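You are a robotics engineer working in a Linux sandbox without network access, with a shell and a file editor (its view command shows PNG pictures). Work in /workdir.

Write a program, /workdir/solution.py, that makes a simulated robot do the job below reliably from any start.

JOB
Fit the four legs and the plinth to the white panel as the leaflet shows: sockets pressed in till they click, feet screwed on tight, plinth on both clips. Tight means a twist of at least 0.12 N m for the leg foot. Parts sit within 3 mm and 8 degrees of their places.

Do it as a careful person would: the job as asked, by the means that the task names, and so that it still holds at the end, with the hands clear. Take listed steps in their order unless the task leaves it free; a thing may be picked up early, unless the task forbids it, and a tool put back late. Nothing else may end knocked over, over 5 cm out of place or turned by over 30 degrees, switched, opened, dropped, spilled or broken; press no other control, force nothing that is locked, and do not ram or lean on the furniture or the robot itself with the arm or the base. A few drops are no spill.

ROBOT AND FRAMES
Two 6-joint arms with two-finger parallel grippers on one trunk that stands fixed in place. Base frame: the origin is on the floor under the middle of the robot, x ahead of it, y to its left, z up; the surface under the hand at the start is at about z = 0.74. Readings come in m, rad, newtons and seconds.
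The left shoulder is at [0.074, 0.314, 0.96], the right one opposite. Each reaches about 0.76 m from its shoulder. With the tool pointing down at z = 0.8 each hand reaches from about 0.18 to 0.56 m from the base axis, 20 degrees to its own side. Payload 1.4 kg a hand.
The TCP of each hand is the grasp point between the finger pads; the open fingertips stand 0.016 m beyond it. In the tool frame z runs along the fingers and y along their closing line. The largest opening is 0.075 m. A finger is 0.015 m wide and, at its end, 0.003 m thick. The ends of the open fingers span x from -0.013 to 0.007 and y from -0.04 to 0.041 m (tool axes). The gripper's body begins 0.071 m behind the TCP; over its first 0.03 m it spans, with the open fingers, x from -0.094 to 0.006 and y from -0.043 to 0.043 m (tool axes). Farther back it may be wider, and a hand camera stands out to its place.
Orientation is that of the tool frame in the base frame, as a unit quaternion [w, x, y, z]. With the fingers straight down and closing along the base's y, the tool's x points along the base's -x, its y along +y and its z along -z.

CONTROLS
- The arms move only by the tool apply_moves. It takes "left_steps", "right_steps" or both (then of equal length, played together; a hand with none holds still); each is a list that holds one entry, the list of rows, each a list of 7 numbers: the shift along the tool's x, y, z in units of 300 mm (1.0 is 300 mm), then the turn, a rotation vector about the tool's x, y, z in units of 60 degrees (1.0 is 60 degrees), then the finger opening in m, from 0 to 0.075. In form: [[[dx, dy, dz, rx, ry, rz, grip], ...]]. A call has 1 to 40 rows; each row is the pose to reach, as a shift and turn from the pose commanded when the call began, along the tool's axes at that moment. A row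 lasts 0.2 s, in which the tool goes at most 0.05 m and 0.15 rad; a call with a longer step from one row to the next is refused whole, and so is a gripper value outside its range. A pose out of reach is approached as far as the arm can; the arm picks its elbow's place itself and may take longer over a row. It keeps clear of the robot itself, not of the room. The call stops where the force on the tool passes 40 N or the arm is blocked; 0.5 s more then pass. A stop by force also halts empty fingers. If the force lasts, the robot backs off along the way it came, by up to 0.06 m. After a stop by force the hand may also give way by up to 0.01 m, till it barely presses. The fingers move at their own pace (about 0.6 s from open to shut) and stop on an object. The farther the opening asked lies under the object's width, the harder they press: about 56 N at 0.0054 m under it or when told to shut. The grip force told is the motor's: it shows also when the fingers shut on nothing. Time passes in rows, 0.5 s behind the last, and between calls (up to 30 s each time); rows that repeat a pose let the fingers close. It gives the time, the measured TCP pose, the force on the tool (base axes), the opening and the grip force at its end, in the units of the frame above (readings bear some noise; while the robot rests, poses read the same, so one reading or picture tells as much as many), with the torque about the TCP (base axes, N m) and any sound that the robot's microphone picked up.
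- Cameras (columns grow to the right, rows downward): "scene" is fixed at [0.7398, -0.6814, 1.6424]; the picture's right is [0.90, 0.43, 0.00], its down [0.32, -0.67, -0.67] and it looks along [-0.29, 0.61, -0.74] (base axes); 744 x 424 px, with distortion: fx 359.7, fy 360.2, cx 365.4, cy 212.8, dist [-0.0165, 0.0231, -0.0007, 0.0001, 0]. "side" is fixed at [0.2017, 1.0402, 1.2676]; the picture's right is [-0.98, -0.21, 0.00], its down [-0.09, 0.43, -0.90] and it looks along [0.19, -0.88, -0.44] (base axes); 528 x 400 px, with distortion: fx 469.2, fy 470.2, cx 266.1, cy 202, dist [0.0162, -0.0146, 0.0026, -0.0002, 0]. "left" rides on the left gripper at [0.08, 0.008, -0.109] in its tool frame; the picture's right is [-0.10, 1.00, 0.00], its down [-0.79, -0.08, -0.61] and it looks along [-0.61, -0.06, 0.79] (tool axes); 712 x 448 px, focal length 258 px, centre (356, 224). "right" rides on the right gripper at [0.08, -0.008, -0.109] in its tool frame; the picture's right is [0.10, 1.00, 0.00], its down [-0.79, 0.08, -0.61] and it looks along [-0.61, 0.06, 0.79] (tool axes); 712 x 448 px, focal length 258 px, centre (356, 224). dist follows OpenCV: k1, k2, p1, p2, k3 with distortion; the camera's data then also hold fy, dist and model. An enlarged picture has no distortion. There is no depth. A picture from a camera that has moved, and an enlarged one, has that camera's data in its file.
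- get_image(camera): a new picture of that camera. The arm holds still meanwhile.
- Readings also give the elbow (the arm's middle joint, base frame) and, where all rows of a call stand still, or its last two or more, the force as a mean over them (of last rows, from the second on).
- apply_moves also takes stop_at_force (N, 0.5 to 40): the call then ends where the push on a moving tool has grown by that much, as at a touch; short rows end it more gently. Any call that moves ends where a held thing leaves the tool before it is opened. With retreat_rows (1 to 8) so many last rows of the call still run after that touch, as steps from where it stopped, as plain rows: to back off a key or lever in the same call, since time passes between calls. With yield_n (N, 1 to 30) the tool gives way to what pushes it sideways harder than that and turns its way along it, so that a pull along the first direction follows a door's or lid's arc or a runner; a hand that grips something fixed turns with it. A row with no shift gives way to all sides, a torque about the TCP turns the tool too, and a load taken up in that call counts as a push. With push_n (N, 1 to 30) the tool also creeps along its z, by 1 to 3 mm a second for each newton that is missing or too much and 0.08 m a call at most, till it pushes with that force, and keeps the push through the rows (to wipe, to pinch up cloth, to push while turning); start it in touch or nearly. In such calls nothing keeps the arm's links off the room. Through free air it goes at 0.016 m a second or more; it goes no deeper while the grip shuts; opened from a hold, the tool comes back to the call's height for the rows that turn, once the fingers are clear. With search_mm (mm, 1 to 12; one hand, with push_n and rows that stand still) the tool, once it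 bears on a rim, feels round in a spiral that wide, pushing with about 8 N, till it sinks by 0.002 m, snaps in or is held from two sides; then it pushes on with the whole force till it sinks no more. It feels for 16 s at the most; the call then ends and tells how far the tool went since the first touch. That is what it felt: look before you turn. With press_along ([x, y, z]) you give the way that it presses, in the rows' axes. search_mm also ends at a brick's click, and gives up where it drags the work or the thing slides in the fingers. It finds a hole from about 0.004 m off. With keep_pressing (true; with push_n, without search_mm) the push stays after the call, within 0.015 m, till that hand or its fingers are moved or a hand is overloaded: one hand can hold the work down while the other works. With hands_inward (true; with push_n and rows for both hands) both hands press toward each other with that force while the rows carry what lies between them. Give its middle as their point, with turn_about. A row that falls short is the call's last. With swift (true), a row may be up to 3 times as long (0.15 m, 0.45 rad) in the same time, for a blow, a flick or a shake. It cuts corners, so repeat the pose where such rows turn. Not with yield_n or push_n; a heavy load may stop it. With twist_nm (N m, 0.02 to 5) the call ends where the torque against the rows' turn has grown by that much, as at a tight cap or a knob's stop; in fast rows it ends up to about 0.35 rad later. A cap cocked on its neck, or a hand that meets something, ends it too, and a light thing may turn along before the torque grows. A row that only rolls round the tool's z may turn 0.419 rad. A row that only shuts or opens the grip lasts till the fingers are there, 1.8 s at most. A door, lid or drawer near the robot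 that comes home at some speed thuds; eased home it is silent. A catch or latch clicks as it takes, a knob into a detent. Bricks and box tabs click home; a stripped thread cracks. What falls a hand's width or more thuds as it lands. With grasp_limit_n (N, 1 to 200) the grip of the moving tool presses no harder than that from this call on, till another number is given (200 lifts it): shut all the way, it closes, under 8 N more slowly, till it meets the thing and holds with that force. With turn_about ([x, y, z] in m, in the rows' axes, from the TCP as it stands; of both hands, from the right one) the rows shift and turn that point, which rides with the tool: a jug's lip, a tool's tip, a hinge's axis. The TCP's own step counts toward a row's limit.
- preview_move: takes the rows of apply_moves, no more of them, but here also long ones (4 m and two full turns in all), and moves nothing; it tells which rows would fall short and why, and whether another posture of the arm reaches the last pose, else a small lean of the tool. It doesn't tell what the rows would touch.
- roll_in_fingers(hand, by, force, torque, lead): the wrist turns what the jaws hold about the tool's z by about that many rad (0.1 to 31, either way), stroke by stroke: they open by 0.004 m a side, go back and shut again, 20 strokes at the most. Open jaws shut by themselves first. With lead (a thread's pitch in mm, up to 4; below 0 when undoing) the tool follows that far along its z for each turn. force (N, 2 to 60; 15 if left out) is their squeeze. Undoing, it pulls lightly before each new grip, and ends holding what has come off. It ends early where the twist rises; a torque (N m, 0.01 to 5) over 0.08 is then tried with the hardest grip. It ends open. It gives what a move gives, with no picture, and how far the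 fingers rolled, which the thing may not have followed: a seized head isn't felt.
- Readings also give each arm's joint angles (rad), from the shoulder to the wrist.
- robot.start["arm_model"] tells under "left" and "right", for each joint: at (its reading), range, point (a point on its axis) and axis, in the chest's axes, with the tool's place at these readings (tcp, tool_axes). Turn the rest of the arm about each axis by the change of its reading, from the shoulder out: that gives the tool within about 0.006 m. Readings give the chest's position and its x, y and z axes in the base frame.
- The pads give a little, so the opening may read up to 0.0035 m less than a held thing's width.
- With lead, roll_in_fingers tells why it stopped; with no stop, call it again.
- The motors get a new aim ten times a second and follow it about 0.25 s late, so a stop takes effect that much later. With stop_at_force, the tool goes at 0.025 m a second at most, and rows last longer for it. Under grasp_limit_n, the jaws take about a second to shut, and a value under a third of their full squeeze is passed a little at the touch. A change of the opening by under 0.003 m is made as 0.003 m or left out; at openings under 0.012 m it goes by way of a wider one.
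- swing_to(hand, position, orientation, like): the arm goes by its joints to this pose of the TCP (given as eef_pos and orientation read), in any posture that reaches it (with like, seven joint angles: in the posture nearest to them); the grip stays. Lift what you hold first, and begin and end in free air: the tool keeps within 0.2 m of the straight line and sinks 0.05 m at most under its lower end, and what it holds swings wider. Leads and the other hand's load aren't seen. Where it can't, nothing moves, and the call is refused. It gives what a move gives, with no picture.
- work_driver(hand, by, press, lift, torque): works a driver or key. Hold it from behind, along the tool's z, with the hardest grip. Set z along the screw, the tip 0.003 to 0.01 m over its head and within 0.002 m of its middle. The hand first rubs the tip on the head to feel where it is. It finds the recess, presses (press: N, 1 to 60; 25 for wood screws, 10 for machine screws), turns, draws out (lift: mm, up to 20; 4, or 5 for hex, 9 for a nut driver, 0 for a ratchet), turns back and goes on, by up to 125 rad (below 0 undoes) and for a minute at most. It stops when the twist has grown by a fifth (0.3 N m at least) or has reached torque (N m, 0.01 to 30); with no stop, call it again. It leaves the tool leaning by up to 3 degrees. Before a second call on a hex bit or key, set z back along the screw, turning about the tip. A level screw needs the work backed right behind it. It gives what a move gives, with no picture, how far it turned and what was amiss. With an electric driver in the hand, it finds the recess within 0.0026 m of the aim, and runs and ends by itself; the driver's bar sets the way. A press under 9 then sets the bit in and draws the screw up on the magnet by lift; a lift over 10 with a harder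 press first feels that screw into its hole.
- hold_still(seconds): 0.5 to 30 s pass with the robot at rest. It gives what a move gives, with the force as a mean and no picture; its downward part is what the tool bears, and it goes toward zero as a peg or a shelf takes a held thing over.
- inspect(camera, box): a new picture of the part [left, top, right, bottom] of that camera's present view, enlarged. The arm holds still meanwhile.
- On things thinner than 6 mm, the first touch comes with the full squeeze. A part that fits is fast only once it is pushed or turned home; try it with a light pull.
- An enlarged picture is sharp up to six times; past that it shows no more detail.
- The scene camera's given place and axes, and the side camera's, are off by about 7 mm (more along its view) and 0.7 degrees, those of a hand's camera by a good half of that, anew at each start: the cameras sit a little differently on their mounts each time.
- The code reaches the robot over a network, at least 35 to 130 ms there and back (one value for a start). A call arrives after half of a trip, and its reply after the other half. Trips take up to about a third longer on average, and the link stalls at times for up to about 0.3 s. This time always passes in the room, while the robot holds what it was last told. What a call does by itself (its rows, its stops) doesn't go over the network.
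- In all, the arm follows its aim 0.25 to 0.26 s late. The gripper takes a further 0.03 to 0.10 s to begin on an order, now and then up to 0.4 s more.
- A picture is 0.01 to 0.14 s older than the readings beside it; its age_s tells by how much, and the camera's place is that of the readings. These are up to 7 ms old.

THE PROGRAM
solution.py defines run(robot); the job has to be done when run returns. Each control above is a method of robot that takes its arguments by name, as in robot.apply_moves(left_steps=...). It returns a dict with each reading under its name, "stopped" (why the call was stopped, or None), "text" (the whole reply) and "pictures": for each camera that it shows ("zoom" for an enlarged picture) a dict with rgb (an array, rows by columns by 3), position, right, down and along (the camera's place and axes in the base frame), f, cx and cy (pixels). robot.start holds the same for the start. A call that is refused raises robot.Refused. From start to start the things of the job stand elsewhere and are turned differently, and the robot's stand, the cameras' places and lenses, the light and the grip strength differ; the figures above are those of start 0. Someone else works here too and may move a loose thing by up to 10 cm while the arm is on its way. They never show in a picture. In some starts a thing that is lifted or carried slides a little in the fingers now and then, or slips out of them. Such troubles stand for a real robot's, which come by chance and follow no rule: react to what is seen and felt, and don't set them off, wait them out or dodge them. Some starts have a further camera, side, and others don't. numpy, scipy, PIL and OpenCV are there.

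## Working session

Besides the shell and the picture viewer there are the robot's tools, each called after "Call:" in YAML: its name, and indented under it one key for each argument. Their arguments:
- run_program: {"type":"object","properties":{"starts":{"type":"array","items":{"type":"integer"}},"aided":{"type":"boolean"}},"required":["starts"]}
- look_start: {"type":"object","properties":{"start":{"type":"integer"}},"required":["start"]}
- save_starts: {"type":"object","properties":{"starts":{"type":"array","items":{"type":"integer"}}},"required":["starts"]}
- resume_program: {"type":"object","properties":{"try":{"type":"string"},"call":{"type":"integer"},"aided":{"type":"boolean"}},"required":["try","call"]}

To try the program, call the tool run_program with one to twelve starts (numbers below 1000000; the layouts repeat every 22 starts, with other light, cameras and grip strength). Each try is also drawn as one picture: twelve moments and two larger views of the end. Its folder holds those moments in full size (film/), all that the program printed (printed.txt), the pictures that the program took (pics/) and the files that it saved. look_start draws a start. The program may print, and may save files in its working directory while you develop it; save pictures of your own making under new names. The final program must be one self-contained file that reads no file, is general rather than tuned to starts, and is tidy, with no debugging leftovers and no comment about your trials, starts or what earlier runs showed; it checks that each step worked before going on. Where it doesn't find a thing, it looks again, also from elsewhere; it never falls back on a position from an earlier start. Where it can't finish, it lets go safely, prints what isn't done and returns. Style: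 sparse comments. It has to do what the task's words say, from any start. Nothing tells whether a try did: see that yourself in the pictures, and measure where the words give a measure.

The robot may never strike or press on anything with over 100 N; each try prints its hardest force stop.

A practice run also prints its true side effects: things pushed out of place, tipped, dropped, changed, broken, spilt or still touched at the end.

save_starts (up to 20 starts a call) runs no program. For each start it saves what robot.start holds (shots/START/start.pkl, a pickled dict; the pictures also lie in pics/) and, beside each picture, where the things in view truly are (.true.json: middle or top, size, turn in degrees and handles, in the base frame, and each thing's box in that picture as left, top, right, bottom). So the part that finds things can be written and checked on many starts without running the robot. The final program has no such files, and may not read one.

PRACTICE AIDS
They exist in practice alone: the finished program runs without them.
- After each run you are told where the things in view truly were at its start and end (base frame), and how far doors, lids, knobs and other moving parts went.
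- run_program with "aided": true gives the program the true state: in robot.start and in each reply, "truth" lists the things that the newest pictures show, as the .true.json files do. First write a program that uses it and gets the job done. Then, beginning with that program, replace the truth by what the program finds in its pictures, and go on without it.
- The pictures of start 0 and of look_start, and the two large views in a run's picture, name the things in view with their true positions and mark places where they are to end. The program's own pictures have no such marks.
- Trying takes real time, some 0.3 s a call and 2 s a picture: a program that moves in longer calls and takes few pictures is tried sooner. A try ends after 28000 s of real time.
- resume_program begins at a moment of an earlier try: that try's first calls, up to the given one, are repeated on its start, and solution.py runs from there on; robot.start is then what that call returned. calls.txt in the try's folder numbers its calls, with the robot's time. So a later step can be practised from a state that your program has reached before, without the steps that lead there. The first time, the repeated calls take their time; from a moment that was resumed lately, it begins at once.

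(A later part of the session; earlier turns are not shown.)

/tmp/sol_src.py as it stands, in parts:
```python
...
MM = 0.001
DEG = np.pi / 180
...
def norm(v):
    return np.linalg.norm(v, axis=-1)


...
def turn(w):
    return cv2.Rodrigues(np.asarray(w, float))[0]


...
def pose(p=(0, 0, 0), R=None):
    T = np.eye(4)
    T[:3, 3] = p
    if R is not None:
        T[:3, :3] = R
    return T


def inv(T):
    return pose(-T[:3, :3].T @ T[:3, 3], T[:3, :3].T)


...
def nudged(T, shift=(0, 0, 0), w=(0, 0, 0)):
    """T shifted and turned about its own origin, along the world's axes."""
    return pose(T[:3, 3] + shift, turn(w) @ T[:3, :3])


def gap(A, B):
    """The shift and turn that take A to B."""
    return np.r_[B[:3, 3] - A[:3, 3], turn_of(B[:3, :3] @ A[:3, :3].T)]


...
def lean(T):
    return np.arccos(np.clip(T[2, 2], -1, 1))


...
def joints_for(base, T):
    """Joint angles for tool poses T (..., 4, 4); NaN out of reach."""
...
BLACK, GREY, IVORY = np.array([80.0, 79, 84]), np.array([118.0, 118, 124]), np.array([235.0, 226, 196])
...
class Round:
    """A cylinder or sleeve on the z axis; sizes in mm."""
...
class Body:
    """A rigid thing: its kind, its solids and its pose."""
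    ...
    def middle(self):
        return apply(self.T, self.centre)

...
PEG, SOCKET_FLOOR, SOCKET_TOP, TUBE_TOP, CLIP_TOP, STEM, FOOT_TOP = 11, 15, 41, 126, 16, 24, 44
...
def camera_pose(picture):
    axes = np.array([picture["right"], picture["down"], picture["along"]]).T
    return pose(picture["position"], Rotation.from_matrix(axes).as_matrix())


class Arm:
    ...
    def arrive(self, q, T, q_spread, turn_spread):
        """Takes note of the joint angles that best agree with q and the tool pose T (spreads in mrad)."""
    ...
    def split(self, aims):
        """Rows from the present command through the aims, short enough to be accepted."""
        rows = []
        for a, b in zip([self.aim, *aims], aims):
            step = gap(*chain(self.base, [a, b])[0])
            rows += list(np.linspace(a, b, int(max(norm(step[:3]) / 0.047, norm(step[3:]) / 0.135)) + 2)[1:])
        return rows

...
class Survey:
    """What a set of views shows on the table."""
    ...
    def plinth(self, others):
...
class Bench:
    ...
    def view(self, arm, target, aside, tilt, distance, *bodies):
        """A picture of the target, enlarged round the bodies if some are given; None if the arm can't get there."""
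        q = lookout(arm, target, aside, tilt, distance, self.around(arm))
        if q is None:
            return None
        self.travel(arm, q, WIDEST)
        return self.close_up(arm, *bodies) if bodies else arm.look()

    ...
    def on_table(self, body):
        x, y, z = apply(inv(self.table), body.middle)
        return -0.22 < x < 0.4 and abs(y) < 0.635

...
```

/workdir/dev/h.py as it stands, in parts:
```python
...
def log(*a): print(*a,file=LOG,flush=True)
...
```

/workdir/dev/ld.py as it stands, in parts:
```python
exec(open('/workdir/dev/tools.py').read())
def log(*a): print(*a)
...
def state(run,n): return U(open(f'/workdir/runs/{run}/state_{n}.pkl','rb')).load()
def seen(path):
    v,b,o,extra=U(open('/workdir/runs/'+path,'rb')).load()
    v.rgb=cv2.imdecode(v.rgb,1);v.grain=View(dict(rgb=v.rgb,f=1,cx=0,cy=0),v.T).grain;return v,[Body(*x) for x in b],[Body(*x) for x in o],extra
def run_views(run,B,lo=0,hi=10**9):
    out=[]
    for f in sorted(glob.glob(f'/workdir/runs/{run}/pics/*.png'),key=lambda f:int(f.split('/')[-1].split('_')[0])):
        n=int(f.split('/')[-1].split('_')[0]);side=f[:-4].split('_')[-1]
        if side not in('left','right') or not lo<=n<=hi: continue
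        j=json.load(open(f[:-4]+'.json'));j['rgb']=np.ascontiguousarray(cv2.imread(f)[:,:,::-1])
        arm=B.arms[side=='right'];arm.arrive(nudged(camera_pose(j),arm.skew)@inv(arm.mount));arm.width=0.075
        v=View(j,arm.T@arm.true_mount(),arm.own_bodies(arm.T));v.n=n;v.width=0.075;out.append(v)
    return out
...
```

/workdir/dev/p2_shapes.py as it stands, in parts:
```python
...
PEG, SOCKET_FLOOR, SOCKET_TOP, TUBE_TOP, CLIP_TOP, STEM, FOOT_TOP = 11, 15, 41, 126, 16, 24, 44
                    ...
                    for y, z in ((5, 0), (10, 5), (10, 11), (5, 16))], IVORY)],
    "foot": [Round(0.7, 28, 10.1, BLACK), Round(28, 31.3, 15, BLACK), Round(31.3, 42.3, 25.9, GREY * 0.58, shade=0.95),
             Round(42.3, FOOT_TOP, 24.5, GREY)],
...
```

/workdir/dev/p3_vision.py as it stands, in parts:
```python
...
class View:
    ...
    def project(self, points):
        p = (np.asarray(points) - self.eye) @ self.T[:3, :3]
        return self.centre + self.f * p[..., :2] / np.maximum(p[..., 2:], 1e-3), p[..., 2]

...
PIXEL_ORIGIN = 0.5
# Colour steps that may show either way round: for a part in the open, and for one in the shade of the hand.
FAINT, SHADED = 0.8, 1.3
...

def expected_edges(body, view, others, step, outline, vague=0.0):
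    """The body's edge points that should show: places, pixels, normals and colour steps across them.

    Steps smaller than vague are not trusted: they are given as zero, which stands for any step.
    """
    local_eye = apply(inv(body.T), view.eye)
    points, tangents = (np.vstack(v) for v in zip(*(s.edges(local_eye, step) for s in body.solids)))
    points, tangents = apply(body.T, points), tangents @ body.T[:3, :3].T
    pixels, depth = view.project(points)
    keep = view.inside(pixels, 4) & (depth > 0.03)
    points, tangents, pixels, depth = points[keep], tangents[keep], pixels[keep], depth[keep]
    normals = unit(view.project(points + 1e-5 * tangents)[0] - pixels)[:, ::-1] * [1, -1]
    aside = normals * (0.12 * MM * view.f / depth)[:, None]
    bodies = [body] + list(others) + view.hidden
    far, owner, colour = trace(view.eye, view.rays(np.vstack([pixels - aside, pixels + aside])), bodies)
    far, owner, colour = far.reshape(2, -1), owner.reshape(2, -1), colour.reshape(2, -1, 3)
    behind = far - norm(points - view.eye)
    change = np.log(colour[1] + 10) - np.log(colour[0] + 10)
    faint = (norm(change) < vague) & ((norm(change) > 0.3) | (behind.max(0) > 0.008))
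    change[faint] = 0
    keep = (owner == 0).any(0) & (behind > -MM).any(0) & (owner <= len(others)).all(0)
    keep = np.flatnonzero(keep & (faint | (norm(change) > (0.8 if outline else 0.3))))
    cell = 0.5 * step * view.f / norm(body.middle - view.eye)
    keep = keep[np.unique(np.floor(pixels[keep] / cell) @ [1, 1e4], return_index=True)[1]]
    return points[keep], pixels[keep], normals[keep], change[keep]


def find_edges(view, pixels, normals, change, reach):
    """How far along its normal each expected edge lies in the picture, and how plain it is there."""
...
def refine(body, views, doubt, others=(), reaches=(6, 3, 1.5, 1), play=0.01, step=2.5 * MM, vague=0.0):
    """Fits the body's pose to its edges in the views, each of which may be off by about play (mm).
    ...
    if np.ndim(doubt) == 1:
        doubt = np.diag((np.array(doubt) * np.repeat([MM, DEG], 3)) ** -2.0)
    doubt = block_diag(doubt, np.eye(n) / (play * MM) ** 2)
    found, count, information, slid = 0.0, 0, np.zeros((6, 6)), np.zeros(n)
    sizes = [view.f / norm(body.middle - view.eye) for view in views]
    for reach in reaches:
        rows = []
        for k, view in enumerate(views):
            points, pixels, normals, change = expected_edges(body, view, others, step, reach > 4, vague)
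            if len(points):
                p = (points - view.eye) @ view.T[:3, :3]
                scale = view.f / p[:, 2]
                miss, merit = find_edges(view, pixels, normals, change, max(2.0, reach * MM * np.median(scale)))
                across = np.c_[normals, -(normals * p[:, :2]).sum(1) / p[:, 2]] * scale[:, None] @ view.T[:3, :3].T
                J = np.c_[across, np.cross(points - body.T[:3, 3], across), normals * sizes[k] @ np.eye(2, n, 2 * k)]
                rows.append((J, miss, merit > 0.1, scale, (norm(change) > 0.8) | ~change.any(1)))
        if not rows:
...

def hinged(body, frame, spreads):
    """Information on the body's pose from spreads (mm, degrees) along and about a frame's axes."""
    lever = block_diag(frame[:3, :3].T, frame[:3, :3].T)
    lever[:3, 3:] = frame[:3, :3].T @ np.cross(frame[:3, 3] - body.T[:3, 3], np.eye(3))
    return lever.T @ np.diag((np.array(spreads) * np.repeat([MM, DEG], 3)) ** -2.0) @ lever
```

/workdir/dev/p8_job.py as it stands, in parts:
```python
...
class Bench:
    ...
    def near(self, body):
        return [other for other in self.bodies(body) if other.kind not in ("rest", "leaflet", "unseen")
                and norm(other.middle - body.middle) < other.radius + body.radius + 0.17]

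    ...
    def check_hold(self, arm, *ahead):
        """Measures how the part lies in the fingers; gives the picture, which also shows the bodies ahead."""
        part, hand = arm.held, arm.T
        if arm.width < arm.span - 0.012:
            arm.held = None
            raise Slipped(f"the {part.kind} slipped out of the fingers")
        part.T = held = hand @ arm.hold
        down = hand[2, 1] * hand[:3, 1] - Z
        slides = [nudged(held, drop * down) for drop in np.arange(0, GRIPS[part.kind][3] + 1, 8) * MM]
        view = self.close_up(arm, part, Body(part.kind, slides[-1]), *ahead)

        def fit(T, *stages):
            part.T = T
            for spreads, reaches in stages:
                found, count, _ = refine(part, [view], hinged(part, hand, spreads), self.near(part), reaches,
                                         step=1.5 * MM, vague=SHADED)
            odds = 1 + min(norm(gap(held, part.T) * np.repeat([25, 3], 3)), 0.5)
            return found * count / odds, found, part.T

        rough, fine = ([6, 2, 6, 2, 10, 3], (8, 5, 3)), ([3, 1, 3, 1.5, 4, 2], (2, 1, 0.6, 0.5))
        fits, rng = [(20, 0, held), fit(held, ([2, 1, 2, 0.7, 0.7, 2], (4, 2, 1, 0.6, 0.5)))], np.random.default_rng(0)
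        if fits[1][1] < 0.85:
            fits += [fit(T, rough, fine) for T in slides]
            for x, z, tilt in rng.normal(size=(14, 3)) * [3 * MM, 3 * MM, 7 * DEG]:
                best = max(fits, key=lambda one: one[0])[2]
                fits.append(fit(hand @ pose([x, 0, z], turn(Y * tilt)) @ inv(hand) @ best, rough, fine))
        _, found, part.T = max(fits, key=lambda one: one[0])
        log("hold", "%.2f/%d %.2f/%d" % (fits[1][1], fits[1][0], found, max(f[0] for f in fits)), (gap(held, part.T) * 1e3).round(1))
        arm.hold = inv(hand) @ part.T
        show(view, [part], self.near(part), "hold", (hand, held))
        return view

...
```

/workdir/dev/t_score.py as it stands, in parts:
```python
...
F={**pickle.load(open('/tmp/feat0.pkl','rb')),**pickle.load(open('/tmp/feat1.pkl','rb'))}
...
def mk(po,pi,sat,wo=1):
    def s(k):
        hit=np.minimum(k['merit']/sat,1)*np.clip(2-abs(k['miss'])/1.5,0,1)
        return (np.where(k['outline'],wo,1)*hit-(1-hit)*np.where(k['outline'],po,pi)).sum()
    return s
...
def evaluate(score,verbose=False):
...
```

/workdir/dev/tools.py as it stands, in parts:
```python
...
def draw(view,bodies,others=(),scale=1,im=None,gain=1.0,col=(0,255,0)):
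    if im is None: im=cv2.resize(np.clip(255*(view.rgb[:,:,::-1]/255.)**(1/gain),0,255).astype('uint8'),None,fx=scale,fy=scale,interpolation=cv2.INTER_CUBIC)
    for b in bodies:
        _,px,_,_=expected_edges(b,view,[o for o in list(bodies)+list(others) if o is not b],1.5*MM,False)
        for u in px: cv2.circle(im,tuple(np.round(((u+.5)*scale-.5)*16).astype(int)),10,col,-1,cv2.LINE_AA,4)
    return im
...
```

View /tmp/a.png

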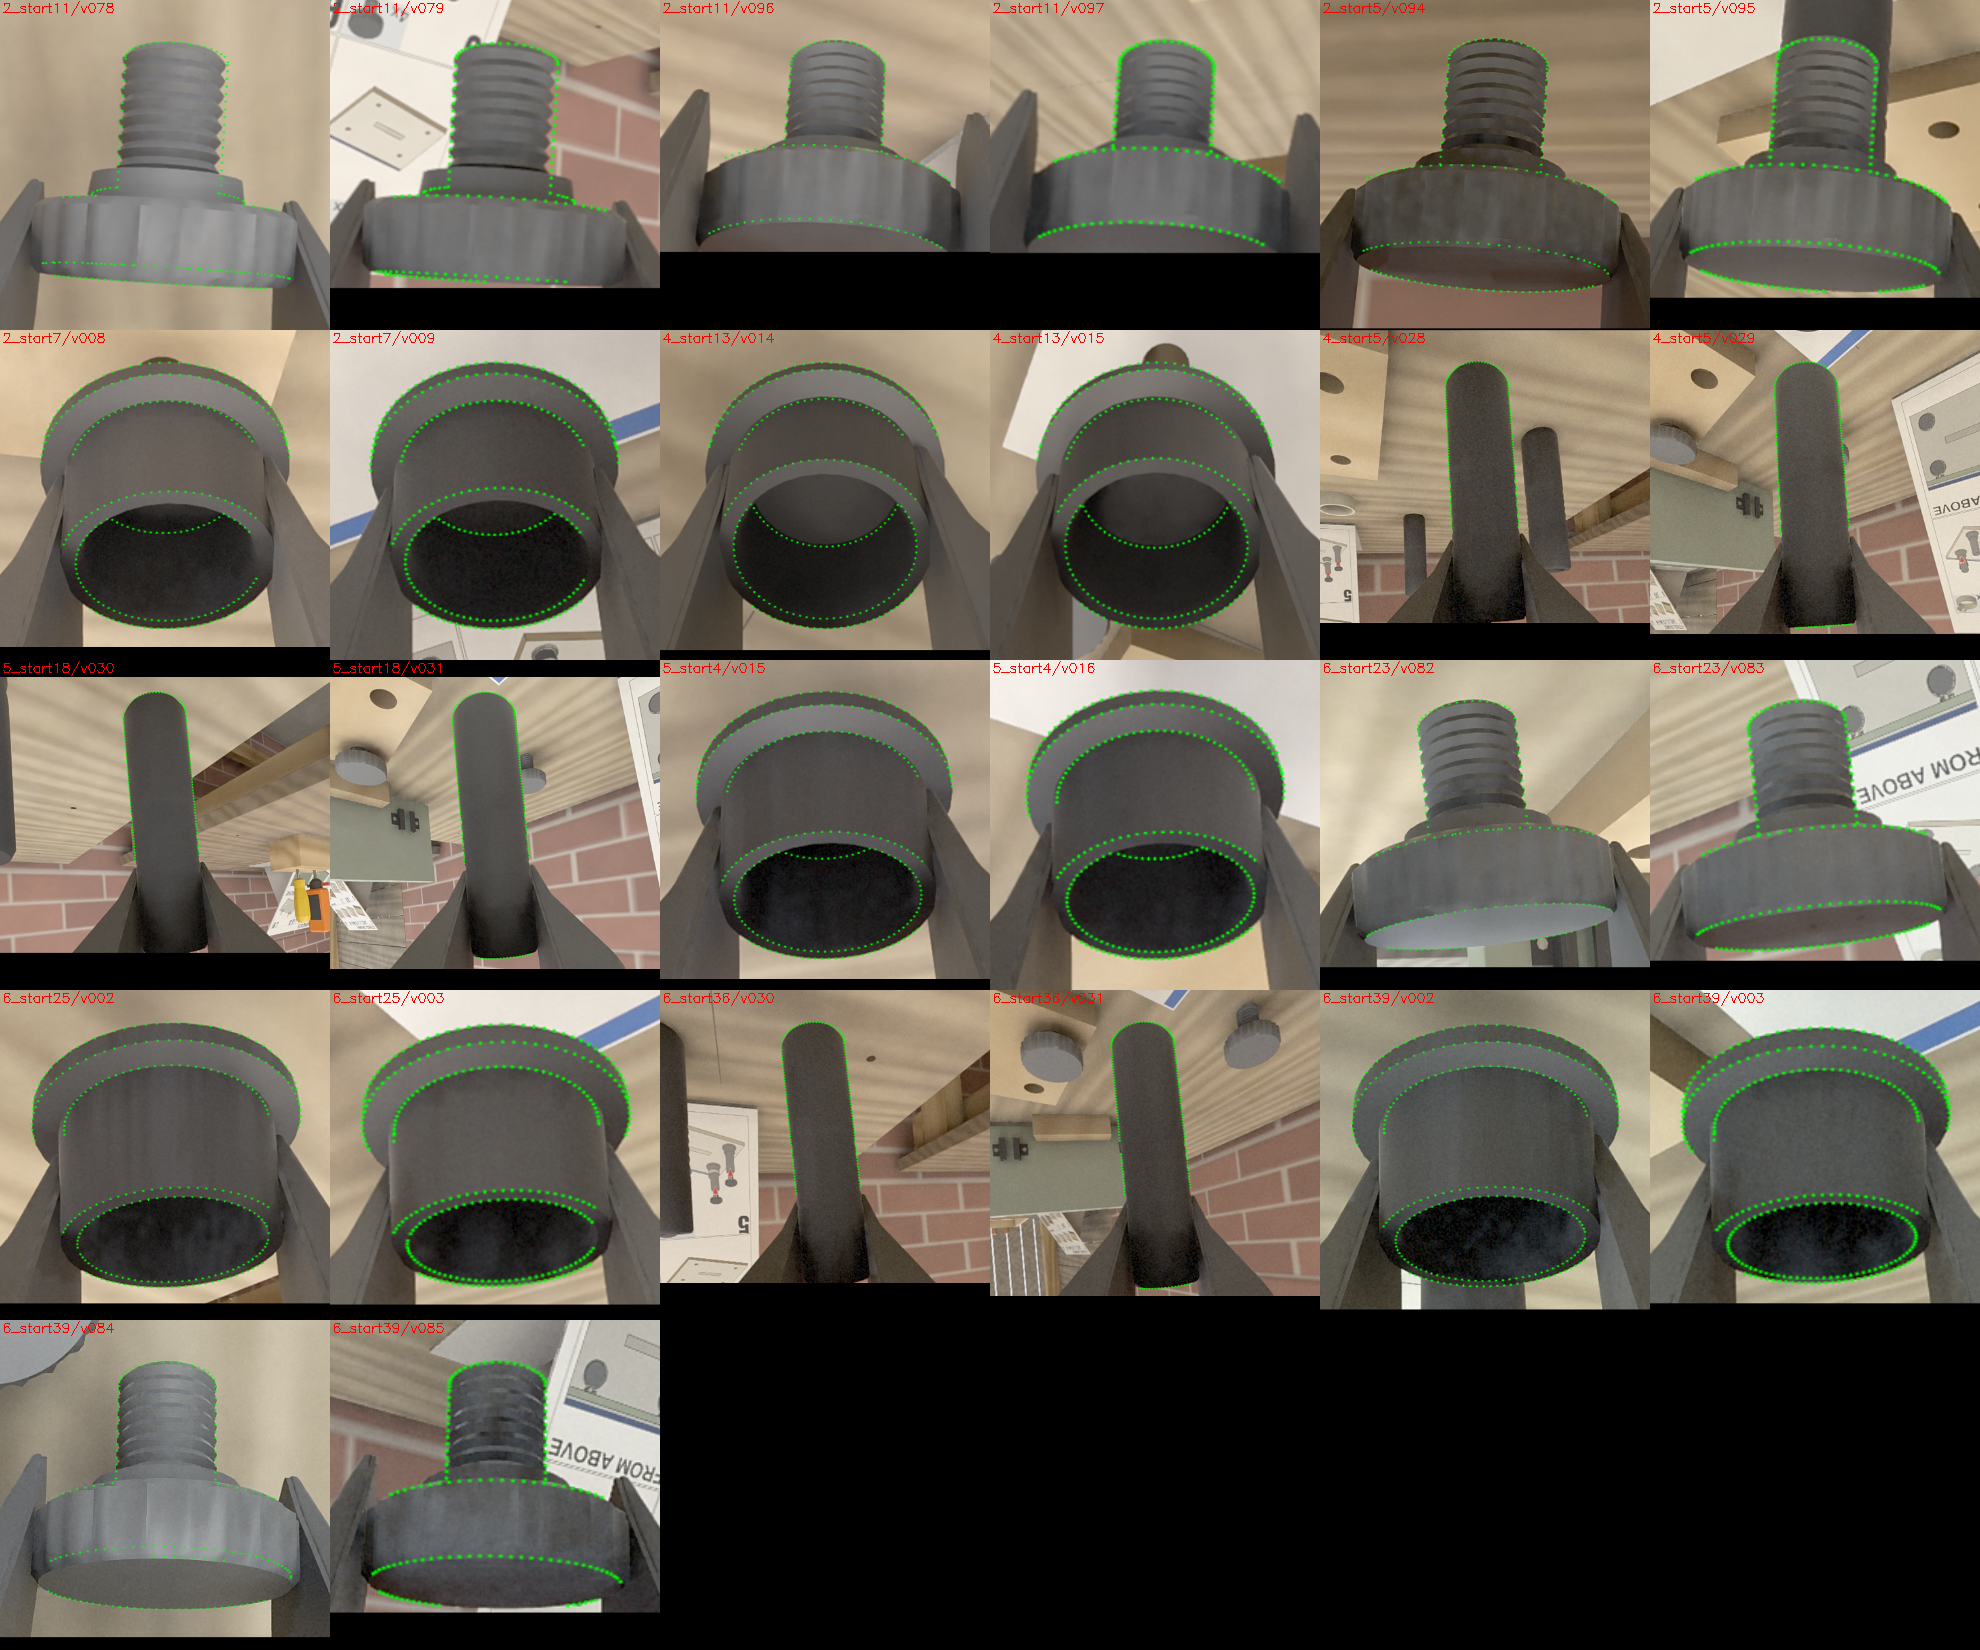

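```bash
cd /workdir/dev; python3 - <<'E'
s=open('p3_vision.py').read()
s=s.replace('''    """The body's edge points that should show: places, pixels, normals and colour steps across them.
''','''    """The body's edge points that should show: places, pixels, normals, colour steps, and which lie on its outline.
''',1)
s=s.replace("return points[keep], pixels[keep], normals[keep], change[keep]","return points[keep], pixels[keep], normals[keep], change[keep], owner[:, keep].any(0)",1)
s=s.replace("points, pixels, normals, change = expected_edges(body, view, others, step, reach > 4, vague)","points, pixels, normals, change, _ = expected_edges(body, view, others, step, reach > 4, vague)",1)
s=s.replace("def expected_edges(body, view, others, step, outline, vague=0.0):","def expected_edges(body, view, others, step, bold, vague=0.0):",1).replace("(0.8 if outline else 0.3)","(0.8 if bold else 0.3)",1)
s=s.replace('''def hinged(body''','''def support(body, view, others, vague):
    """How well the picture bears out the body's edges; an outline that is missing counts most against it."""
    points, pixels, normals, change, outline = expected_edges(body, view, others, 1.5 * MM, False, vague)
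    if not len(points):
        return 0.0
    scale = view.f / view.project(points)[1]
    miss, merit = find_edges(view, pixels, normals, change, max(2.0, 0.5 * MM * np.median(scale)))
    hit = np.minimum(merit / 0.4, 1) * np.clip(2 - abs(miss) / (0.45 + 0.18 * MM * scale), 0, 1)
    return (hit - (1 - hit) * np.where(outline, 2, 0.3)).sum()


def hinged(body''',1)
open('p3_vision.py','w').write(s)
s=open('tools.py').read().replace("_,px,_,_=expected_edges","_,px,*_=expected_edges");open('tools.py','w').write(s)
E
cat > t5.py <<'E'
__name__='x';exec(open('t_score.py').read())
sc=mk(2,.3,.4);r,best=evaluate(sc)
for kind in ('socket','tube','foot','clip'):
    print(kind,np.percentile([max(map(sc,F[f][3])) for f in names if F[f][0]==kind],[0,2,10,50,90]).round())
fs=[f for f in names if F[f][0]=='foot'][::2];S=[seen(f) for f in fs]
for low,rad,top,disc in ((28,15,31.3,25.9),(24,15,31.3,25.9),(25,15,31.3,25.9),(26,15,31.3,25.9),(24,14,31.3,25.9),(24,16,31.3,25.9),(24,15,30.5,25.9),(24,15,30,25.9),(24,15,32,25.9)):
    solids=[Round(0.7, low, 10.1, BLACK), Round(low, top, rad, BLACK), Round(top, 42.3, disc, GREY * 0.58, shade=0.95),Round(42.3, FOOT_TOP, 24.5, GREY)]
    t=[]
    for f,(v,b,o,(hand,prior)) in zip(fs,S):
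        part=Body('foot',hand@best[f],solids);refine(part,[v],hinged(part,hand,[3,1,3,2,4,3]),o,(2,1,.6,.5),step=1.5*MM,vague=FAINT);t.append(support(part,v,o,FAINT))
    print(low,rad,top,disc,np.mean(t).round(1),np.min(t).round(1))
E
python3 t5.py
```

```text
socket [ 86.  98. 116. 142. 169.]
tube [ 75.  92. 119. 160. 198.]
foot [-6.  0. 36. 77. 94.]
clip [ 20.  42.  74. 122. 148.]
28 15 31.3 25.9 67.6 -7.1
24 15 31.3 25.9 76.4 11.8
25 15 31.3 25.9 66.4 -12.6
26 15 31.3 25.9 67.3 -10.6
24 14 31.3 25.9 67.6 -6.5
24 16 31.3 25.9 64.3 -13.6
24 15 30.5 25.9 64.8 5.2
24 15 30 25.9 52.2 -17.6
24 15 32 25.9 71.5 -11.5
```

```bash
cd /workdir/dev; python3 - <<'E'
s=open('p2_shapes.py').read()
s=s.replace("[Round(0.7, 28, 10.1, BLACK), Round(28, 31.3, 15, BLACK),","[Round(0.7, STEM, 10.1, BLACK), Round(STEM, 31.3, 15, BLACK),",1)
open('p2_shapes.py','w').write(s)
s=open('p8_job.py').read()
a=s.index("\n        def fit(T, *stages):");b=s.index("        arm.hold = inv(hand) @ part.T\n        show")
s=s[:a]+'''        others, vague = self.near(part), SHADED if part.kind == "clip" else FAINT
        rough, fine = ([6, 2, 6, 2, 10, 3], (6, 3)), ([3, 1, 3, 2, 4, 3], (2, 1, 0.6, 0.5))
        fits = [(-15, held)]
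        for k, change in enumerate(np.random.default_rng(0).normal(size=(48, 6)) * [4 * MM, 0, 4 * MM, 0.035, 0.1, 0.05]):
            change = change * np.repeat([k > 0, k % 2], 3)
            part.T = hand @ pose(change[:3], turn(change[3:])) @ inv(hand) @ slides[k // 4 % len(slides) * (k % 4 > 1)]
            for spreads, reaches in (rough, fine)[k % 3 == 2:]:
                refine(part, [view], hinged(part, hand, spreads), others, reaches, step=1.5 * MM, vague=vague)
            fits.append((support(part, view, others, vague) - norm(gap(held, part.T) * np.repeat([500, 80], 3)), part.T))
        score, part.T = max(fits, key=lambda fit: fit[0])
        log("hold", "%.0f %.0f" % (fits[1][0], score), (gap(held, part.T) * 1e3).round(1))
'''+s[b:]
s=s.replace("Body(part.kind, slides[-1]), *ahead)\n\n        others","Body(part.kind, slides[-1]), *ahead)\n        others")
open('p8_job.py','w').write(s)
s=open('p3_vision.py').read()
s=s.replace("# Colour steps that may show either way round: for a part in the open, and for one in the shade of the hand.","# Colour steps that may show either way round: for a dark part, and for a light one in the shade of the hand.")
open('p3_vision.py','w').write(s)
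E
sed -n '/def check_hold/,/return view/p' p8_job.py; cat p6_find.py
```

```text
    def check_hold(self, arm, *ahead):
        """Measures how the part lies in the fingers; gives the picture, which also shows the bodies ahead."""
        part, hand = arm.held, arm.T
        if arm.width < arm.span - 0.012:
            arm.held = None
            raise Slipped(f"the {part.kind} slipped out of the fingers")
        part.T = held = hand @ arm.hold
        down = hand[2, 1] * hand[:3, 1] - Z
        slides = [nudged(held, drop * down) for drop in np.arange(0, GRIPS[part.kind][3] + 1, 8) * MM]
        view = self.close_up(arm, part, Body(part.kind, slides[-1]), *ahead)
        others, vague = self.near(part), SHADED if part.kind == "clip" else FAINT
        rough, fine = ([6, 2, 6, 2, 10, 3], (6, 3)), ([3, 1, 3, 2, 4, 3], (2, 1, 0.6, 0.5))
        fits = [(-15, held)]
        for k, change in enumerate(np.random.default_rng(0).normal(size=(48, 6)) * [4 * MM, 0, 4 * MM, 0.035, 0.1, 0.05]):
            change = change * np.repeat([k > 0, k % 2], 3)
            part.T = hand @ pose(change[:3], turn(change[3:])) @ inv(hand) @ slides[k // 4 % len(slides) * (k % 4 > 1)]
            for spreads, reaches in (rough, fine)[k % 3 == 2:]:
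                refine(part, [view], hinged(part, hand, spreads), others, reaches, step=1.5 * MM, vague=vague)
            fits.append((support(part, view, others, vague) - norm(gap(held, part.T) * np.repeat([500, 80], 3)), part.T))
        score, part.T = max(fits, key=lambda fit: fit[0])
        log("hold", "%.0f %.0f" % (fits[1][0], score), (gap(held, part.T) * 1e3).round(1))
        arm.hold = inv(hand) @ part.T
        show(view, [part], self.near(part), "hold", (hand, held))
        return view


# ---------------------------------------------------------------- finding things

PANEL_TOP = TABLE + 0.018


def square_grid(x, y):
    return np.stack(np.meshgrid(x, y, [0.0], indexing="ij"), -1)[:, :, 0]


def table_grid(pitch):
    return square_grid(np.arange(0.13, 0.82, pitch), np.arange(-0.78, 0.78, pitch))


def best_match(grid, layers, shapes, half, yaws):
    """Scores and yaws of the best match at each grid point; shapes(x, y) gives one kernel for each layer."""
    pitch = grid[1, 0, 0] - grid[0, 0, 0]
    u = square_grid(*[np.arange(-int(half / pitch), int(half / pitch) + 1) * pitch] * 2)
    scores = np.array([sum(cv2.filter2D(layer.astype(np.float32), -1, kernel * 1.0, borderType=cv2.BORDER_CONSTANT)
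                           for layer, kernel in zip(layers, shapes(*np.moveaxis(u @ turn(Z * yaw), -1, 0)[:2])))
                       for yaw in yaws])
    return scores.max(0), np.asarray(yaws)[scores.argmax(0)]


def peaks(score, least, apart, most):
    tops = np.argwhere((score == ndimage.maximum_filter(score, 2 * apart + 1)) & (score > least))
    return sorted(map(tuple, tops), key=lambda at: -score[at])[:most]


def share(mask):
    return mask / mask.sum()


def spot_panel(view):
    """The panel's rough pose: a white rectangle with a blue stripe."""
    grid = table_grid(0.005) + Z * PANEL_TOP
    rgb, ok = view.from_above(view.rgb, grid).astype(float), view.from_above(view.uncovered(), grid) > 0
    white = (rgb.min(2) > 0.72 * np.percentile(rgb.min(2)[ok], 98)) & ok
    blue = (rgb[..., 2] > 1.25 * rgb[..., 0] + 5) & ok

    def shapes(x, y):
        out = np.maximum(abs(x) - 0.135, abs(y) - 0.15)
        return np.where(out < 0, 1, -1 * (out < 0.04)), 20 * ((abs(x - 0.128) < 0.006) & (abs(y) < 0.15))

    layers = np.where(white, 1.0, -0.5) * ok, cv2.GaussianBlur(blue * 1.0, (0, 0), 3)
    score, yaw = best_match(grid, layers, shapes, 0.24, np.arange(-30, 31, 3) * DEG)
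    at = np.unravel_index(score.argmax(), score.shape)
    return pose(grid[at], turn(Z * yaw[at]))


def sight_panel(arm, view, guess, rough):
    """Adds the panel, as this view shows it, to the arm's sightings."""
    seen = Body("panel", guess)
    reaches = ((30, 25, 18, 12) if rough else ()) + (12, 8, 5, 3, 2, 1.5)
    found, count, information = refine(seen, [view], [25, 25, 25, 5, 5, 5], reaches=reaches, step=7 * MM)
    if found < 0.55 or count < 45:
        return False
    lever = np.eye(6)
    lever[:3, 3:] = np.cross(seen.T[:3, 3] - view.eye, np.eye(3))
    spread = np.linalg.inv(information + np.eye(6)) + lever @ np.diag(np.repeat([4e-4, 8e-4], 3) ** 2) @ lever.T
    arm.sightings.append((view.q, inv(view.T) @ seen.T, np.linalg.cholesky(np.linalg.inv(spread)).T))
    return True


BARE, DARK, LEAFY = 1, 2, 3


def tones(view):
    """The picture against the bare table's colour: lightness, greyness, and a class for each pixel."""
    grid = square_grid(np.arange(0.27, 0.7, 0.01), np.arange(-0.6, 0.6, 0.01)) + Z * TABLE
    table = np.log(view.from_above(view.rgb * view.uncovered()[..., None], grid).reshape(-1, 3) + 8.0)
    wood = table[(table[:, 0] - table[:, 2] > 0.27) & (table[:, 0] - table[:, 1] < 0.33)]
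    wood = np.median(wood, 0) if len(wood) > 20 else np.log(WOOD * 0.8)
    r, g, b = np.moveaxis(np.log(view.rgb + np.float32(8)) - np.float32(wood), -1, 0)
    kind = np.where((g < -1.0) | (b - r > 0.28) & (g < 0.05), DARK, BARE)
    kind[(g - r > 0.12) & (2 * g - r - b > 0.02) & (g > -1.2)] = LEAFY
    return np.clip(np.stack([128 + 100 * g, 128 + 100 * (b - r), kind * view.uncovered()], -1), 0, 255).astype(np.uint8)


class Survey:
    """What a set of views shows on the table."""

    def __init__(self, views):
        self.views, self.tones = views, [tones(view) for view in views]

    def hide(self, bodies):
        for view, image in zip(self.views, self.tones):
            image[..., 2] *= view.uncovered(bodies)

    def gather(self, grid):
        return np.moveaxis([view.from_above(image, grid) for view, image in zip(self.views, self.tones)], -1, 0)

    def filled(self, grid, kind):
        """In what share of the views the points are of this class."""
        classes = self.gather(grid)[2]
        return (classes == kind).sum(0) / np.maximum((classes > 0).sum(0), 2.3)

    def surface(self, grid):
        """Mean lightness and greyness at the points, from the views in which no part hides them."""
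        light, grey, classes = self.gather(grid)
        bare = classes == BARE
        return [((layer - np.float32(128)) * bare).sum(0) / (bare.sum(0) + 0.3) / 100 for layer in (light, grey)]

    def classes_at(self, points):
        found = []
        for view, image in zip(self.views, self.tones):
            pixels, depth = view.project(points)
            ok = view.inside(pixels) & (depth > 0.03)
            u, v = np.where(ok[:, None], pixels + 0.5, 0).astype(int).T
            found.append(image[v, u, 2] * ok)
        return np.array(found)

    def best_for(self, body):
        """The numbers of the views that show the body best."""
        shown = (self.classes_at(apply(body.T, body.points[::max(1, len(body.points) // 24)])) > 0).mean(1)
        worth = shown ** 3 / norm(body.middle - [view.eye for view in self.views])
        return [i for i in np.argsort(-worth)[:4] if worth[i] > 0.3]

    def fitted(self, body, others, doubt, reaches=(8, 5, 3, 1.5)):
        """Fits the body to the views that show it best; gives the share of its edges that were found."""
        views = [self.views[i] for i in self.best_for(body)]
        near = [other for other in others if norm(other.middle - body.middle) < 0.2 + other.radius]
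        found, count, _ = refine(body, views, doubt, near, reaches, 1.0, 4 * MM)
        return found if count > 30 and len(views) > 1 else 0.0

    def blocks(self):
        grid = table_grid(0.004)
        light, grey = self.surface(grid + Z * (TABLE + 0.02))

        def shapes(x, y):
            out = np.maximum(abs(x), abs(y)) - 0.075
            return [share(out < 0) - share((out > 0) & (out < 0.016))]

        warm = np.clip(0.5 * light - grey, 0, 0.25) * (grey < 0.1)
        score, yaw = best_match(grid, [warm], shapes, 0.13, np.arange(-45, 45, 3) * DEG)
        tops = sorted(peaks(score, 0.08, 35, 2), key=lambda at: at[1])
        return [Body(kind, pose(grid[at] + Z * TABLE, turn(Z * yaw[at])))
                for kind, at in zip(("high block", "block"), tops)]

    def leaflet(self, panel):
        grid = table_grid(0.004) + Z * TABLE
        _, grey, classes = self.gather(grid)
        paper = ((grey > 140) & (classes > 0)).sum(0) / np.maximum((classes > 0).sum(0), 1)
        paper[panel.distance(grid + 0.009 * Z) < 0.015] = 0

        def shapes(x, y):
            out = np.maximum(-x, abs(y) - 0.21)
            return [share((out < 0) & (x < 0.05)) - share((out > 0) & (out < 0.02) & (x < 0.03))]

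        score, yaw = best_match(grid, [paper * (grid[..., 0] > panel.T[0, 3])], shapes, 0.25, np.arange(-20, 21, 2) * DEG)
        log("leaflet", score.max())
        return [Body("leaflet", pose(grid[at], turn(Z * yaw[at]))) for at in peaks(score, 0.35, 50, 1)]

    def plinth(self, others):
        grid = table_grid(0.004)

        def shapes(x, y):
            out = np.maximum(abs(x) - 0.008, abs(y) - 0.15)
            return [share(out < 0) - 0.5 * share((out > 0.004) & (out < 0.025))]

        top = self.filled(grid + Z * (TABLE + 0.143), LEAFY) ** 2
        score, yaw = best_match(grid, [top], shapes, 0.18, np.arange(0, 180, 3) * DEG)
        for at in peaks(score, 0.2, 30, 2):
            sides = []
            for flip in (0, np.pi):
                T = pose(grid[at] + Z * (TABLE + 0.008), turn(Z * (yaw[at] + flip))) @ pose(-8 * MM * X)
                body = Body("plinth", T)
                found = self.fitted(body, others, [15, 15, 6, 2, 2, 5], (15, 12, 8, 5, 3, 1.5))
                rails = apply(body.T, [(-7 * MM, y * MM, SLOT_HEIGHT * MM) for y in (-110, -90, 90, 110)])
                facing = [(view.eye - body.middle) @ body.T[:3, 0] < -0.1 for view in self.views]
                classes = self.classes_at(rails)[facing]
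                sides.append(((classes == DARK).sum() / ((classes > 0).sum() + 4), found, body))
            _, found, body = max(sides, key=lambda side: side[0])
            if found > 0.3:
                return body
        return None

    def clips(self, others):
        grid, candidates = table_grid(0.002), []

        def shapes(x, y):
            r, tab = np.hypot(x, y), (x > 0.02) & (x < 0.035) & (abs(y) < np.where(x > 0.031, 0.009, 0.003))
            return [share((abs(r - 0.0195) < 0.002) | tab) - 0.5 * share((abs(r - 0.0265) < 0.002) & ~tab)
                    - 0.5 * share(abs(r - 0.013) < 0.002)]

        for level in (TABLE, PANEL_TOP + 0.002):
            light, grey = self.surface(grid + Z * (level + CLIP_TOP * MM))
            pale = np.clip(light, -0.3, 0.6) + np.minimum(grey, 0.6 - grey)
            score, yaw = best_match(grid, [pale], shapes, 0.04, np.arange(0, 360, 12) * DEG)
            candidates += [(score[at], pose(grid[at] + Z * level, turn(Z * yaw[at])))
                           for at in peaks(score, 0.08, 12, 6)]
        fits = []
        for _, T in sorted(candidates, key=lambda c: -c[0])[:8]:
            body = Body("clip", T)
            fits.append((self.fitted(body, others, [5, 5, 3, 3, 3, 12], (4, 3, 2, 1.5)), body))
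        return fits

    def dark_guesses(self):
        """Resting poses that fill the space which is dark in all views, likeliest first."""
        pitch = 0.006
        grid, guesses = table_grid(pitch), []
        hull = [self.filled(grid + Z * (TABLE + z), DARK) ** 3 for z in np.arange(0.003, 0.165, pitch)]
        hull = np.pad(np.float32(hull), ((0, 4), (16, 16), (16, 16)))
        for kind in ("socket", "tube", "foot"):
            poses = resting_poses(kind)
            scores = np.zeros((len(poses), *grid.shape[:2]), np.float32)
            for T, score in zip(poses, scores):
                for points, sign in zip(inside_and_outside(kind), (1, -1)):
                    cells = np.round(apply(T, points) / pitch - [-16, -16, 0.5]).astype(int)
                    cells = cells[cells[:, 2] >= 0]
                    score += sign / len(cells) * sum(hull[k, i:i + len(score), j:j + score.shape[1]]
                                                     for i, j, k in cells)
            for i, j in peaks(scores.max(0), 0.22, 5, 14):
                near = np.s_[max(i - 2, 0):i + 3, max(j - 2, 0):j + 3]
                for T, score in zip(poses, scores):
                    weight = np.exp(40 * score[near])[..., None]
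                    at = (grid[near] * weight).sum((0, 1)) / weight.sum() + Z * TABLE
                    if score[near].max() > 0.6 * scores[:, i, j].max():
                        guesses.append((score[near].max() + 0.2 * (lean(T) < 0.1), kind, nudged(T, at)))
        return [guess[1:] for guess in sorted(guesses, key=lambda guess: -guess[0])]

    def dark_parts(self, others):
        fits = []
        for kind, T in self.dark_guesses():
            body = Body(kind, T)
            tried = [found for found, old in fits if norm(old.middle - body.middle) < 0.025]
            taken = any(found > 0.68 and old.distance(body.middle) < 0.015 for found, old in fits)
            if not taken and len(tried) < 50 and len(fits) < 400:
                fits.append((self.fitted(body, others, [8, 8, 4, 12, 12, 12]), body))
        return fits

    def overlap(self, body, ground):
        """The dark and the bare area that the body covers in a mean view, in square metres."""
        sunk = any(under.distance(apply(body.T, 8 * MM * Z)) < 0 for under in ground)
        body = Body(body.kind, body.T, body.solids[sunk:])
        areas, seen = np.zeros(4), 0.01
        for i in self.best_for(body):
            view = self.views[i]
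            inner = cv2.erode(view.covered([body]), np.ones((3, 3), np.uint8))
            counts, depth = np.bincount(self.tones[i][..., 2][inner > 0], minlength=4), view.project(body.middle)[1]
            areas += counts * (depth / view.f) ** 2 * depth / norm(body.middle - view.eye)
            seen += counts[1:].sum() / max(counts.sum(), 1)
        return areas[DARK] / seen, areas[BARE] / seen

    def bore_shows(self, T, others):
        """How much the views speak for a dark bore at the top end of a tube at T."""
        mouth = apply(T, ring(12) * 0.004 + TUBE_TOP * MM * Z)
        flank, votes = apply(T, np.outer(np.linspace(0.04, 0.086, 12), Z)), 0.0
        for view in self.views:
            facing = unit(view.eye - mouth[0]) @ T[:3, 2] - 0.3
            if facing > 0 and view.shows(np.vstack([mouth, flank]), others).all():
                dark, lit = (view.rgb[tuple(np.int32(view.project(points)[0] + 0.5).T[::-1])].mean(1) + 3
                             for points in (mouth, flank))
                votes += facing ** 2 * np.log(0.22 * np.median(lit) / np.percentile(dark, 20))
        return votes

    def parts(self, ground, fixed):
        """The loose parts on the table or the ground bodies, apart from the fixed ones."""
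        self.hide(fixed)
        parts, ranked = [], []
        for found, body in self.dark_parts(ground + fixed):
            if found > 0.4:
                dark, bare = self.overlap(body, ground)
                ranked.append((max(dark - bare, 0) * found ** 2, body, dark > 2.3 * bare))
        ranked += [(found * 1e-7, body, found > 0.5) for found, body in self.clips(ground + fixed)]
        for _, body, likely in sorted(ranked, key=lambda entry: -entry[0]):
            points = apply(body.T, inside_and_outside(body.kind)[0])
            if likely and all((other.distance(points) < 0).mean() < 0.1 for other in fixed + parts):
                body.found = self.fitted(body, ground + fixed + parts, [4, 4, 4, 6, 6, 6], (3, 1.5))
                if body.found > 0.4:
                    parts.append(body)
        for tube in (part for part in parts if part.kind == "tube" and lean(part.T) > 0.8):
            others = [body for body in ground + fixed + parts if body is not tube]
            tube.T = max(tube.T, tube.T @ pose(TUBE_TOP * MM * Z, turn(X * np.pi)), key=lambda T: self.bore_shows(T, others))
        return parts


RESTING_LEANS = {"socket": (0, 27, 103, 180), "tube": (0, 90), "foot": (0, 61, 90, 180), "clip": (0,)}


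def resting(kind, tilt, heading):
    """The pose of a part that rests on the plane z = 0, with its middle over the origin."""
    body = Body(kind, pose(R=turn(Z * heading) @ turn(Y * tilt)))
    return nudged(body.T, -np.r_[body.middle[:2], apply(body.T, body.points)[:, 2].min()])


@functools.cache
def resting_poses(kind):
    poses = []
    for tilt in RESTING_LEANS[kind]:
        levels = (0, 0.007, 0.018) if tilt == 0 else (0, 0.018) if tilt > 20 else (0,)
        for level, heading in itertools.product(levels, range(0, 360, 30 if tilt % 180 else 360)):
            poses.append(nudged(resting(kind, tilt * DEG, heading * DEG), Z * level))
    return poses


@functools.cache
def inside_and_outside(kind):
    body = Body(kind, pose())
    points = np.random.default_rng(0).uniform(body.points.min(0) - 0.014, body.points.max(0) + 0.014, (3000, 3))
    distance = body.distance(points)
    return points[distance < -MM][:60], points[(distance > 0.006) & (distance < 0.014)][:80]
```

```bash
cd /workdir/dev; python3 - <<'E'
s=open('ld.py').read()
s=s.replace("arm.arrive(nudged(camera_pose(j),arm.skew)@inv(arm.mount));","T=nudged(camera_pose(j),arm.skew)@inv(arm.mount);arm.arrive(joints_for(arm.base,T),T,2,.2);")
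open('ld.py','w').write(s)
E
cat > t6.py <<'E'
exec(open('ld.py').read())
import collections
R=collections.defaultdict(list)
for f in sorted(glob.glob('/workdir/runs/05[56]*/v*.pkl'))[int(sys.argv[1])::2]:
    tag=f[:-4].split('_')[-1]
    if tag=='hold': continue
    v,b,o,_=seen(f[14:]);k=b[0].kind
    vague=FAINT*(tag=='leg' or k in('foot','plinth') and tag in('relook','measure'))
    out=[]
    g=v.grain
    for v.grain in (1e-3,g):
        p=Body(k,b[0].T,b[0].solids);out.append(refine(p,[v],[2,2,2,1,1,1],o+b[1:],(1.5,1),vague=vague)[0])
    R[tag,k].append(out)
for k,x in sorted(R.items()): x=np.array(x);print(k,len(x),np.percentile(x[:,0],[0,5,50]).round(2),np.percentile(x[:,1],[0,5,50]).round(2))
E
export OMP_NUM_THREADS=1; python3 t6.py 0 > /tmp/o1 & 
cat > t7.py <<'E'
exec(open('ld.py').read())
def log(*a): pass
for run in sys.argv[1:]:
    n=min(int(f.split('_')[-1][:-4]) for f in glob.glob(f'/workdir/runs/{run}/state_*.pkl'));B=state(run,n)[0]
    views=run_views(run,B,1,n);gr=[v.grain for v in views]
    for mode in (0,1):
        for v,g in zip(views,gr): v.grain=g if mode else 1e-3
        S=Survey(views);ground=[B.panel]+[b for b in B.things if 'block' in b.kind];pl=S.plinth([B.panel])
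        parts=[p for p in S.parts(ground,[pl]) if B.on_table(p)]
        print(run,len(views),mode,' '.join('%s%.2f/%d'%(p.kind[0],p.found,lean(p.T)/DEG) for p in sorted(parts,key=lambda p:(p.kind,p.middle[0]))),flush=True)
E
python3 t7.py 056_start39 056_start36 056_start25 055_start18 ; wait; cat /tmp/o1
```

```text
056_start39 30 0 c0.99/0 c0.99/1 f0.89/0 f0.87/0 f0.83/0 f0.83/0 s0.80/12 s0.82/0 s0.78/0 s0.79/1 t0.88/0 t0.80/0 t0.72/0 t0.88/0
056_start39 30 1 c0.99/0 c0.98/1 f0.88/0 f0.86/0 f0.82/0 f0.83/0 s0.79/12 s0.82/0 s0.78/0 s0.78/1 t0.88/0 t0.80/0 t0.72/0 t0.87/0
056_start36 31 0 c0.96/1 c0.97/0 f0.93/0 f0.84/0 f0.84/0 f0.83/0 s0.71/27 s0.79/1 s0.72/1 s0.79/1 t0.79/0 t0.74/0 t0.87/0 t0.84/0
056_start36 31 1 c0.95/1 c0.97/0 f0.92/0 f0.83/0 f0.84/0 f0.82/0 s0.70/27 s0.77/1 s0.68/1 s0.75/1 t0.79/0 t0.74/0 t0.86/0 t0.81/0
056_start25 31 0 c0.97/1 c0.98/0 f0.80/0 f0.85/0 f0.91/0 f0.85/0 s0.80/1 s0.81/13 s0.83/14 s0.81/1 t0.88/0 t0.77/0 t0.89/0 t0.90/0
056_start25 31 1 c0.97/1 c0.98/0 f0.80/0 f0.85/0 f0.92/0 f0.85/0 s0.80/1 s0.81/13 s0.83/14 s0.81/1 t0.88/0 t0.77/0 t0.89/0 t0.90/0
055_start18 31 0 c0.97/0 c0.97/0 f0.84/0 f0.84/0 f0.78/0 f0.86/1 s0.81/27 s0.80/0 s0.84/1 s0.83/0 t0.86/0 t0.96/0 t0.80/0 t0.89/1
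055_start18 31 1 c0.97/0 c0.97/0 f0.83/0 f0.84/0 f0.78/0 f0.85/1 s0.80/27 s0.80/0 s0.84/1 s0.81/0 t0.86/0 t0.95/0 t0.80/0 t0.87/1
('leg', 'leg') 57 [0.59 0.63 0.73] [0.52 0.57 0.72]
('measure', 'clip') 84 [0.59 0.63 0.8 ] [0.59 0.63 0.81]
('measure', 'plinth') 31 [0.77 0.78 0.86] [0.76 0.78 0.86]
('relook', 'clip') 35 [0.   0.19 0.77] [0.   0.19 0.77]
('relook', 'foot') 25 [0.55 0.6  0.72] [0.53 0.6  0.71]
('relook', 'plinth') 4 [0.87 0.87 0.91] [0.87 0.87 0.91]
('relook', 'socket') 47 [0.39 0.54 0.74] [0.31 0.48 0.73]
('relook', 'tube') 41 [0.81 0.83 0.9 ] [0.76 0.81 0.88]
('seat', 'panel') 45 [0.76 0.82 0.99] [0.76 0.82 0.99]
('seat', 'socket') 44 [0.   0.   0.76] [0.   0.   0.74]
('seat', 'tube') 42 [0.68 0.76 0.89] [0.68 0.74 0.87]
```

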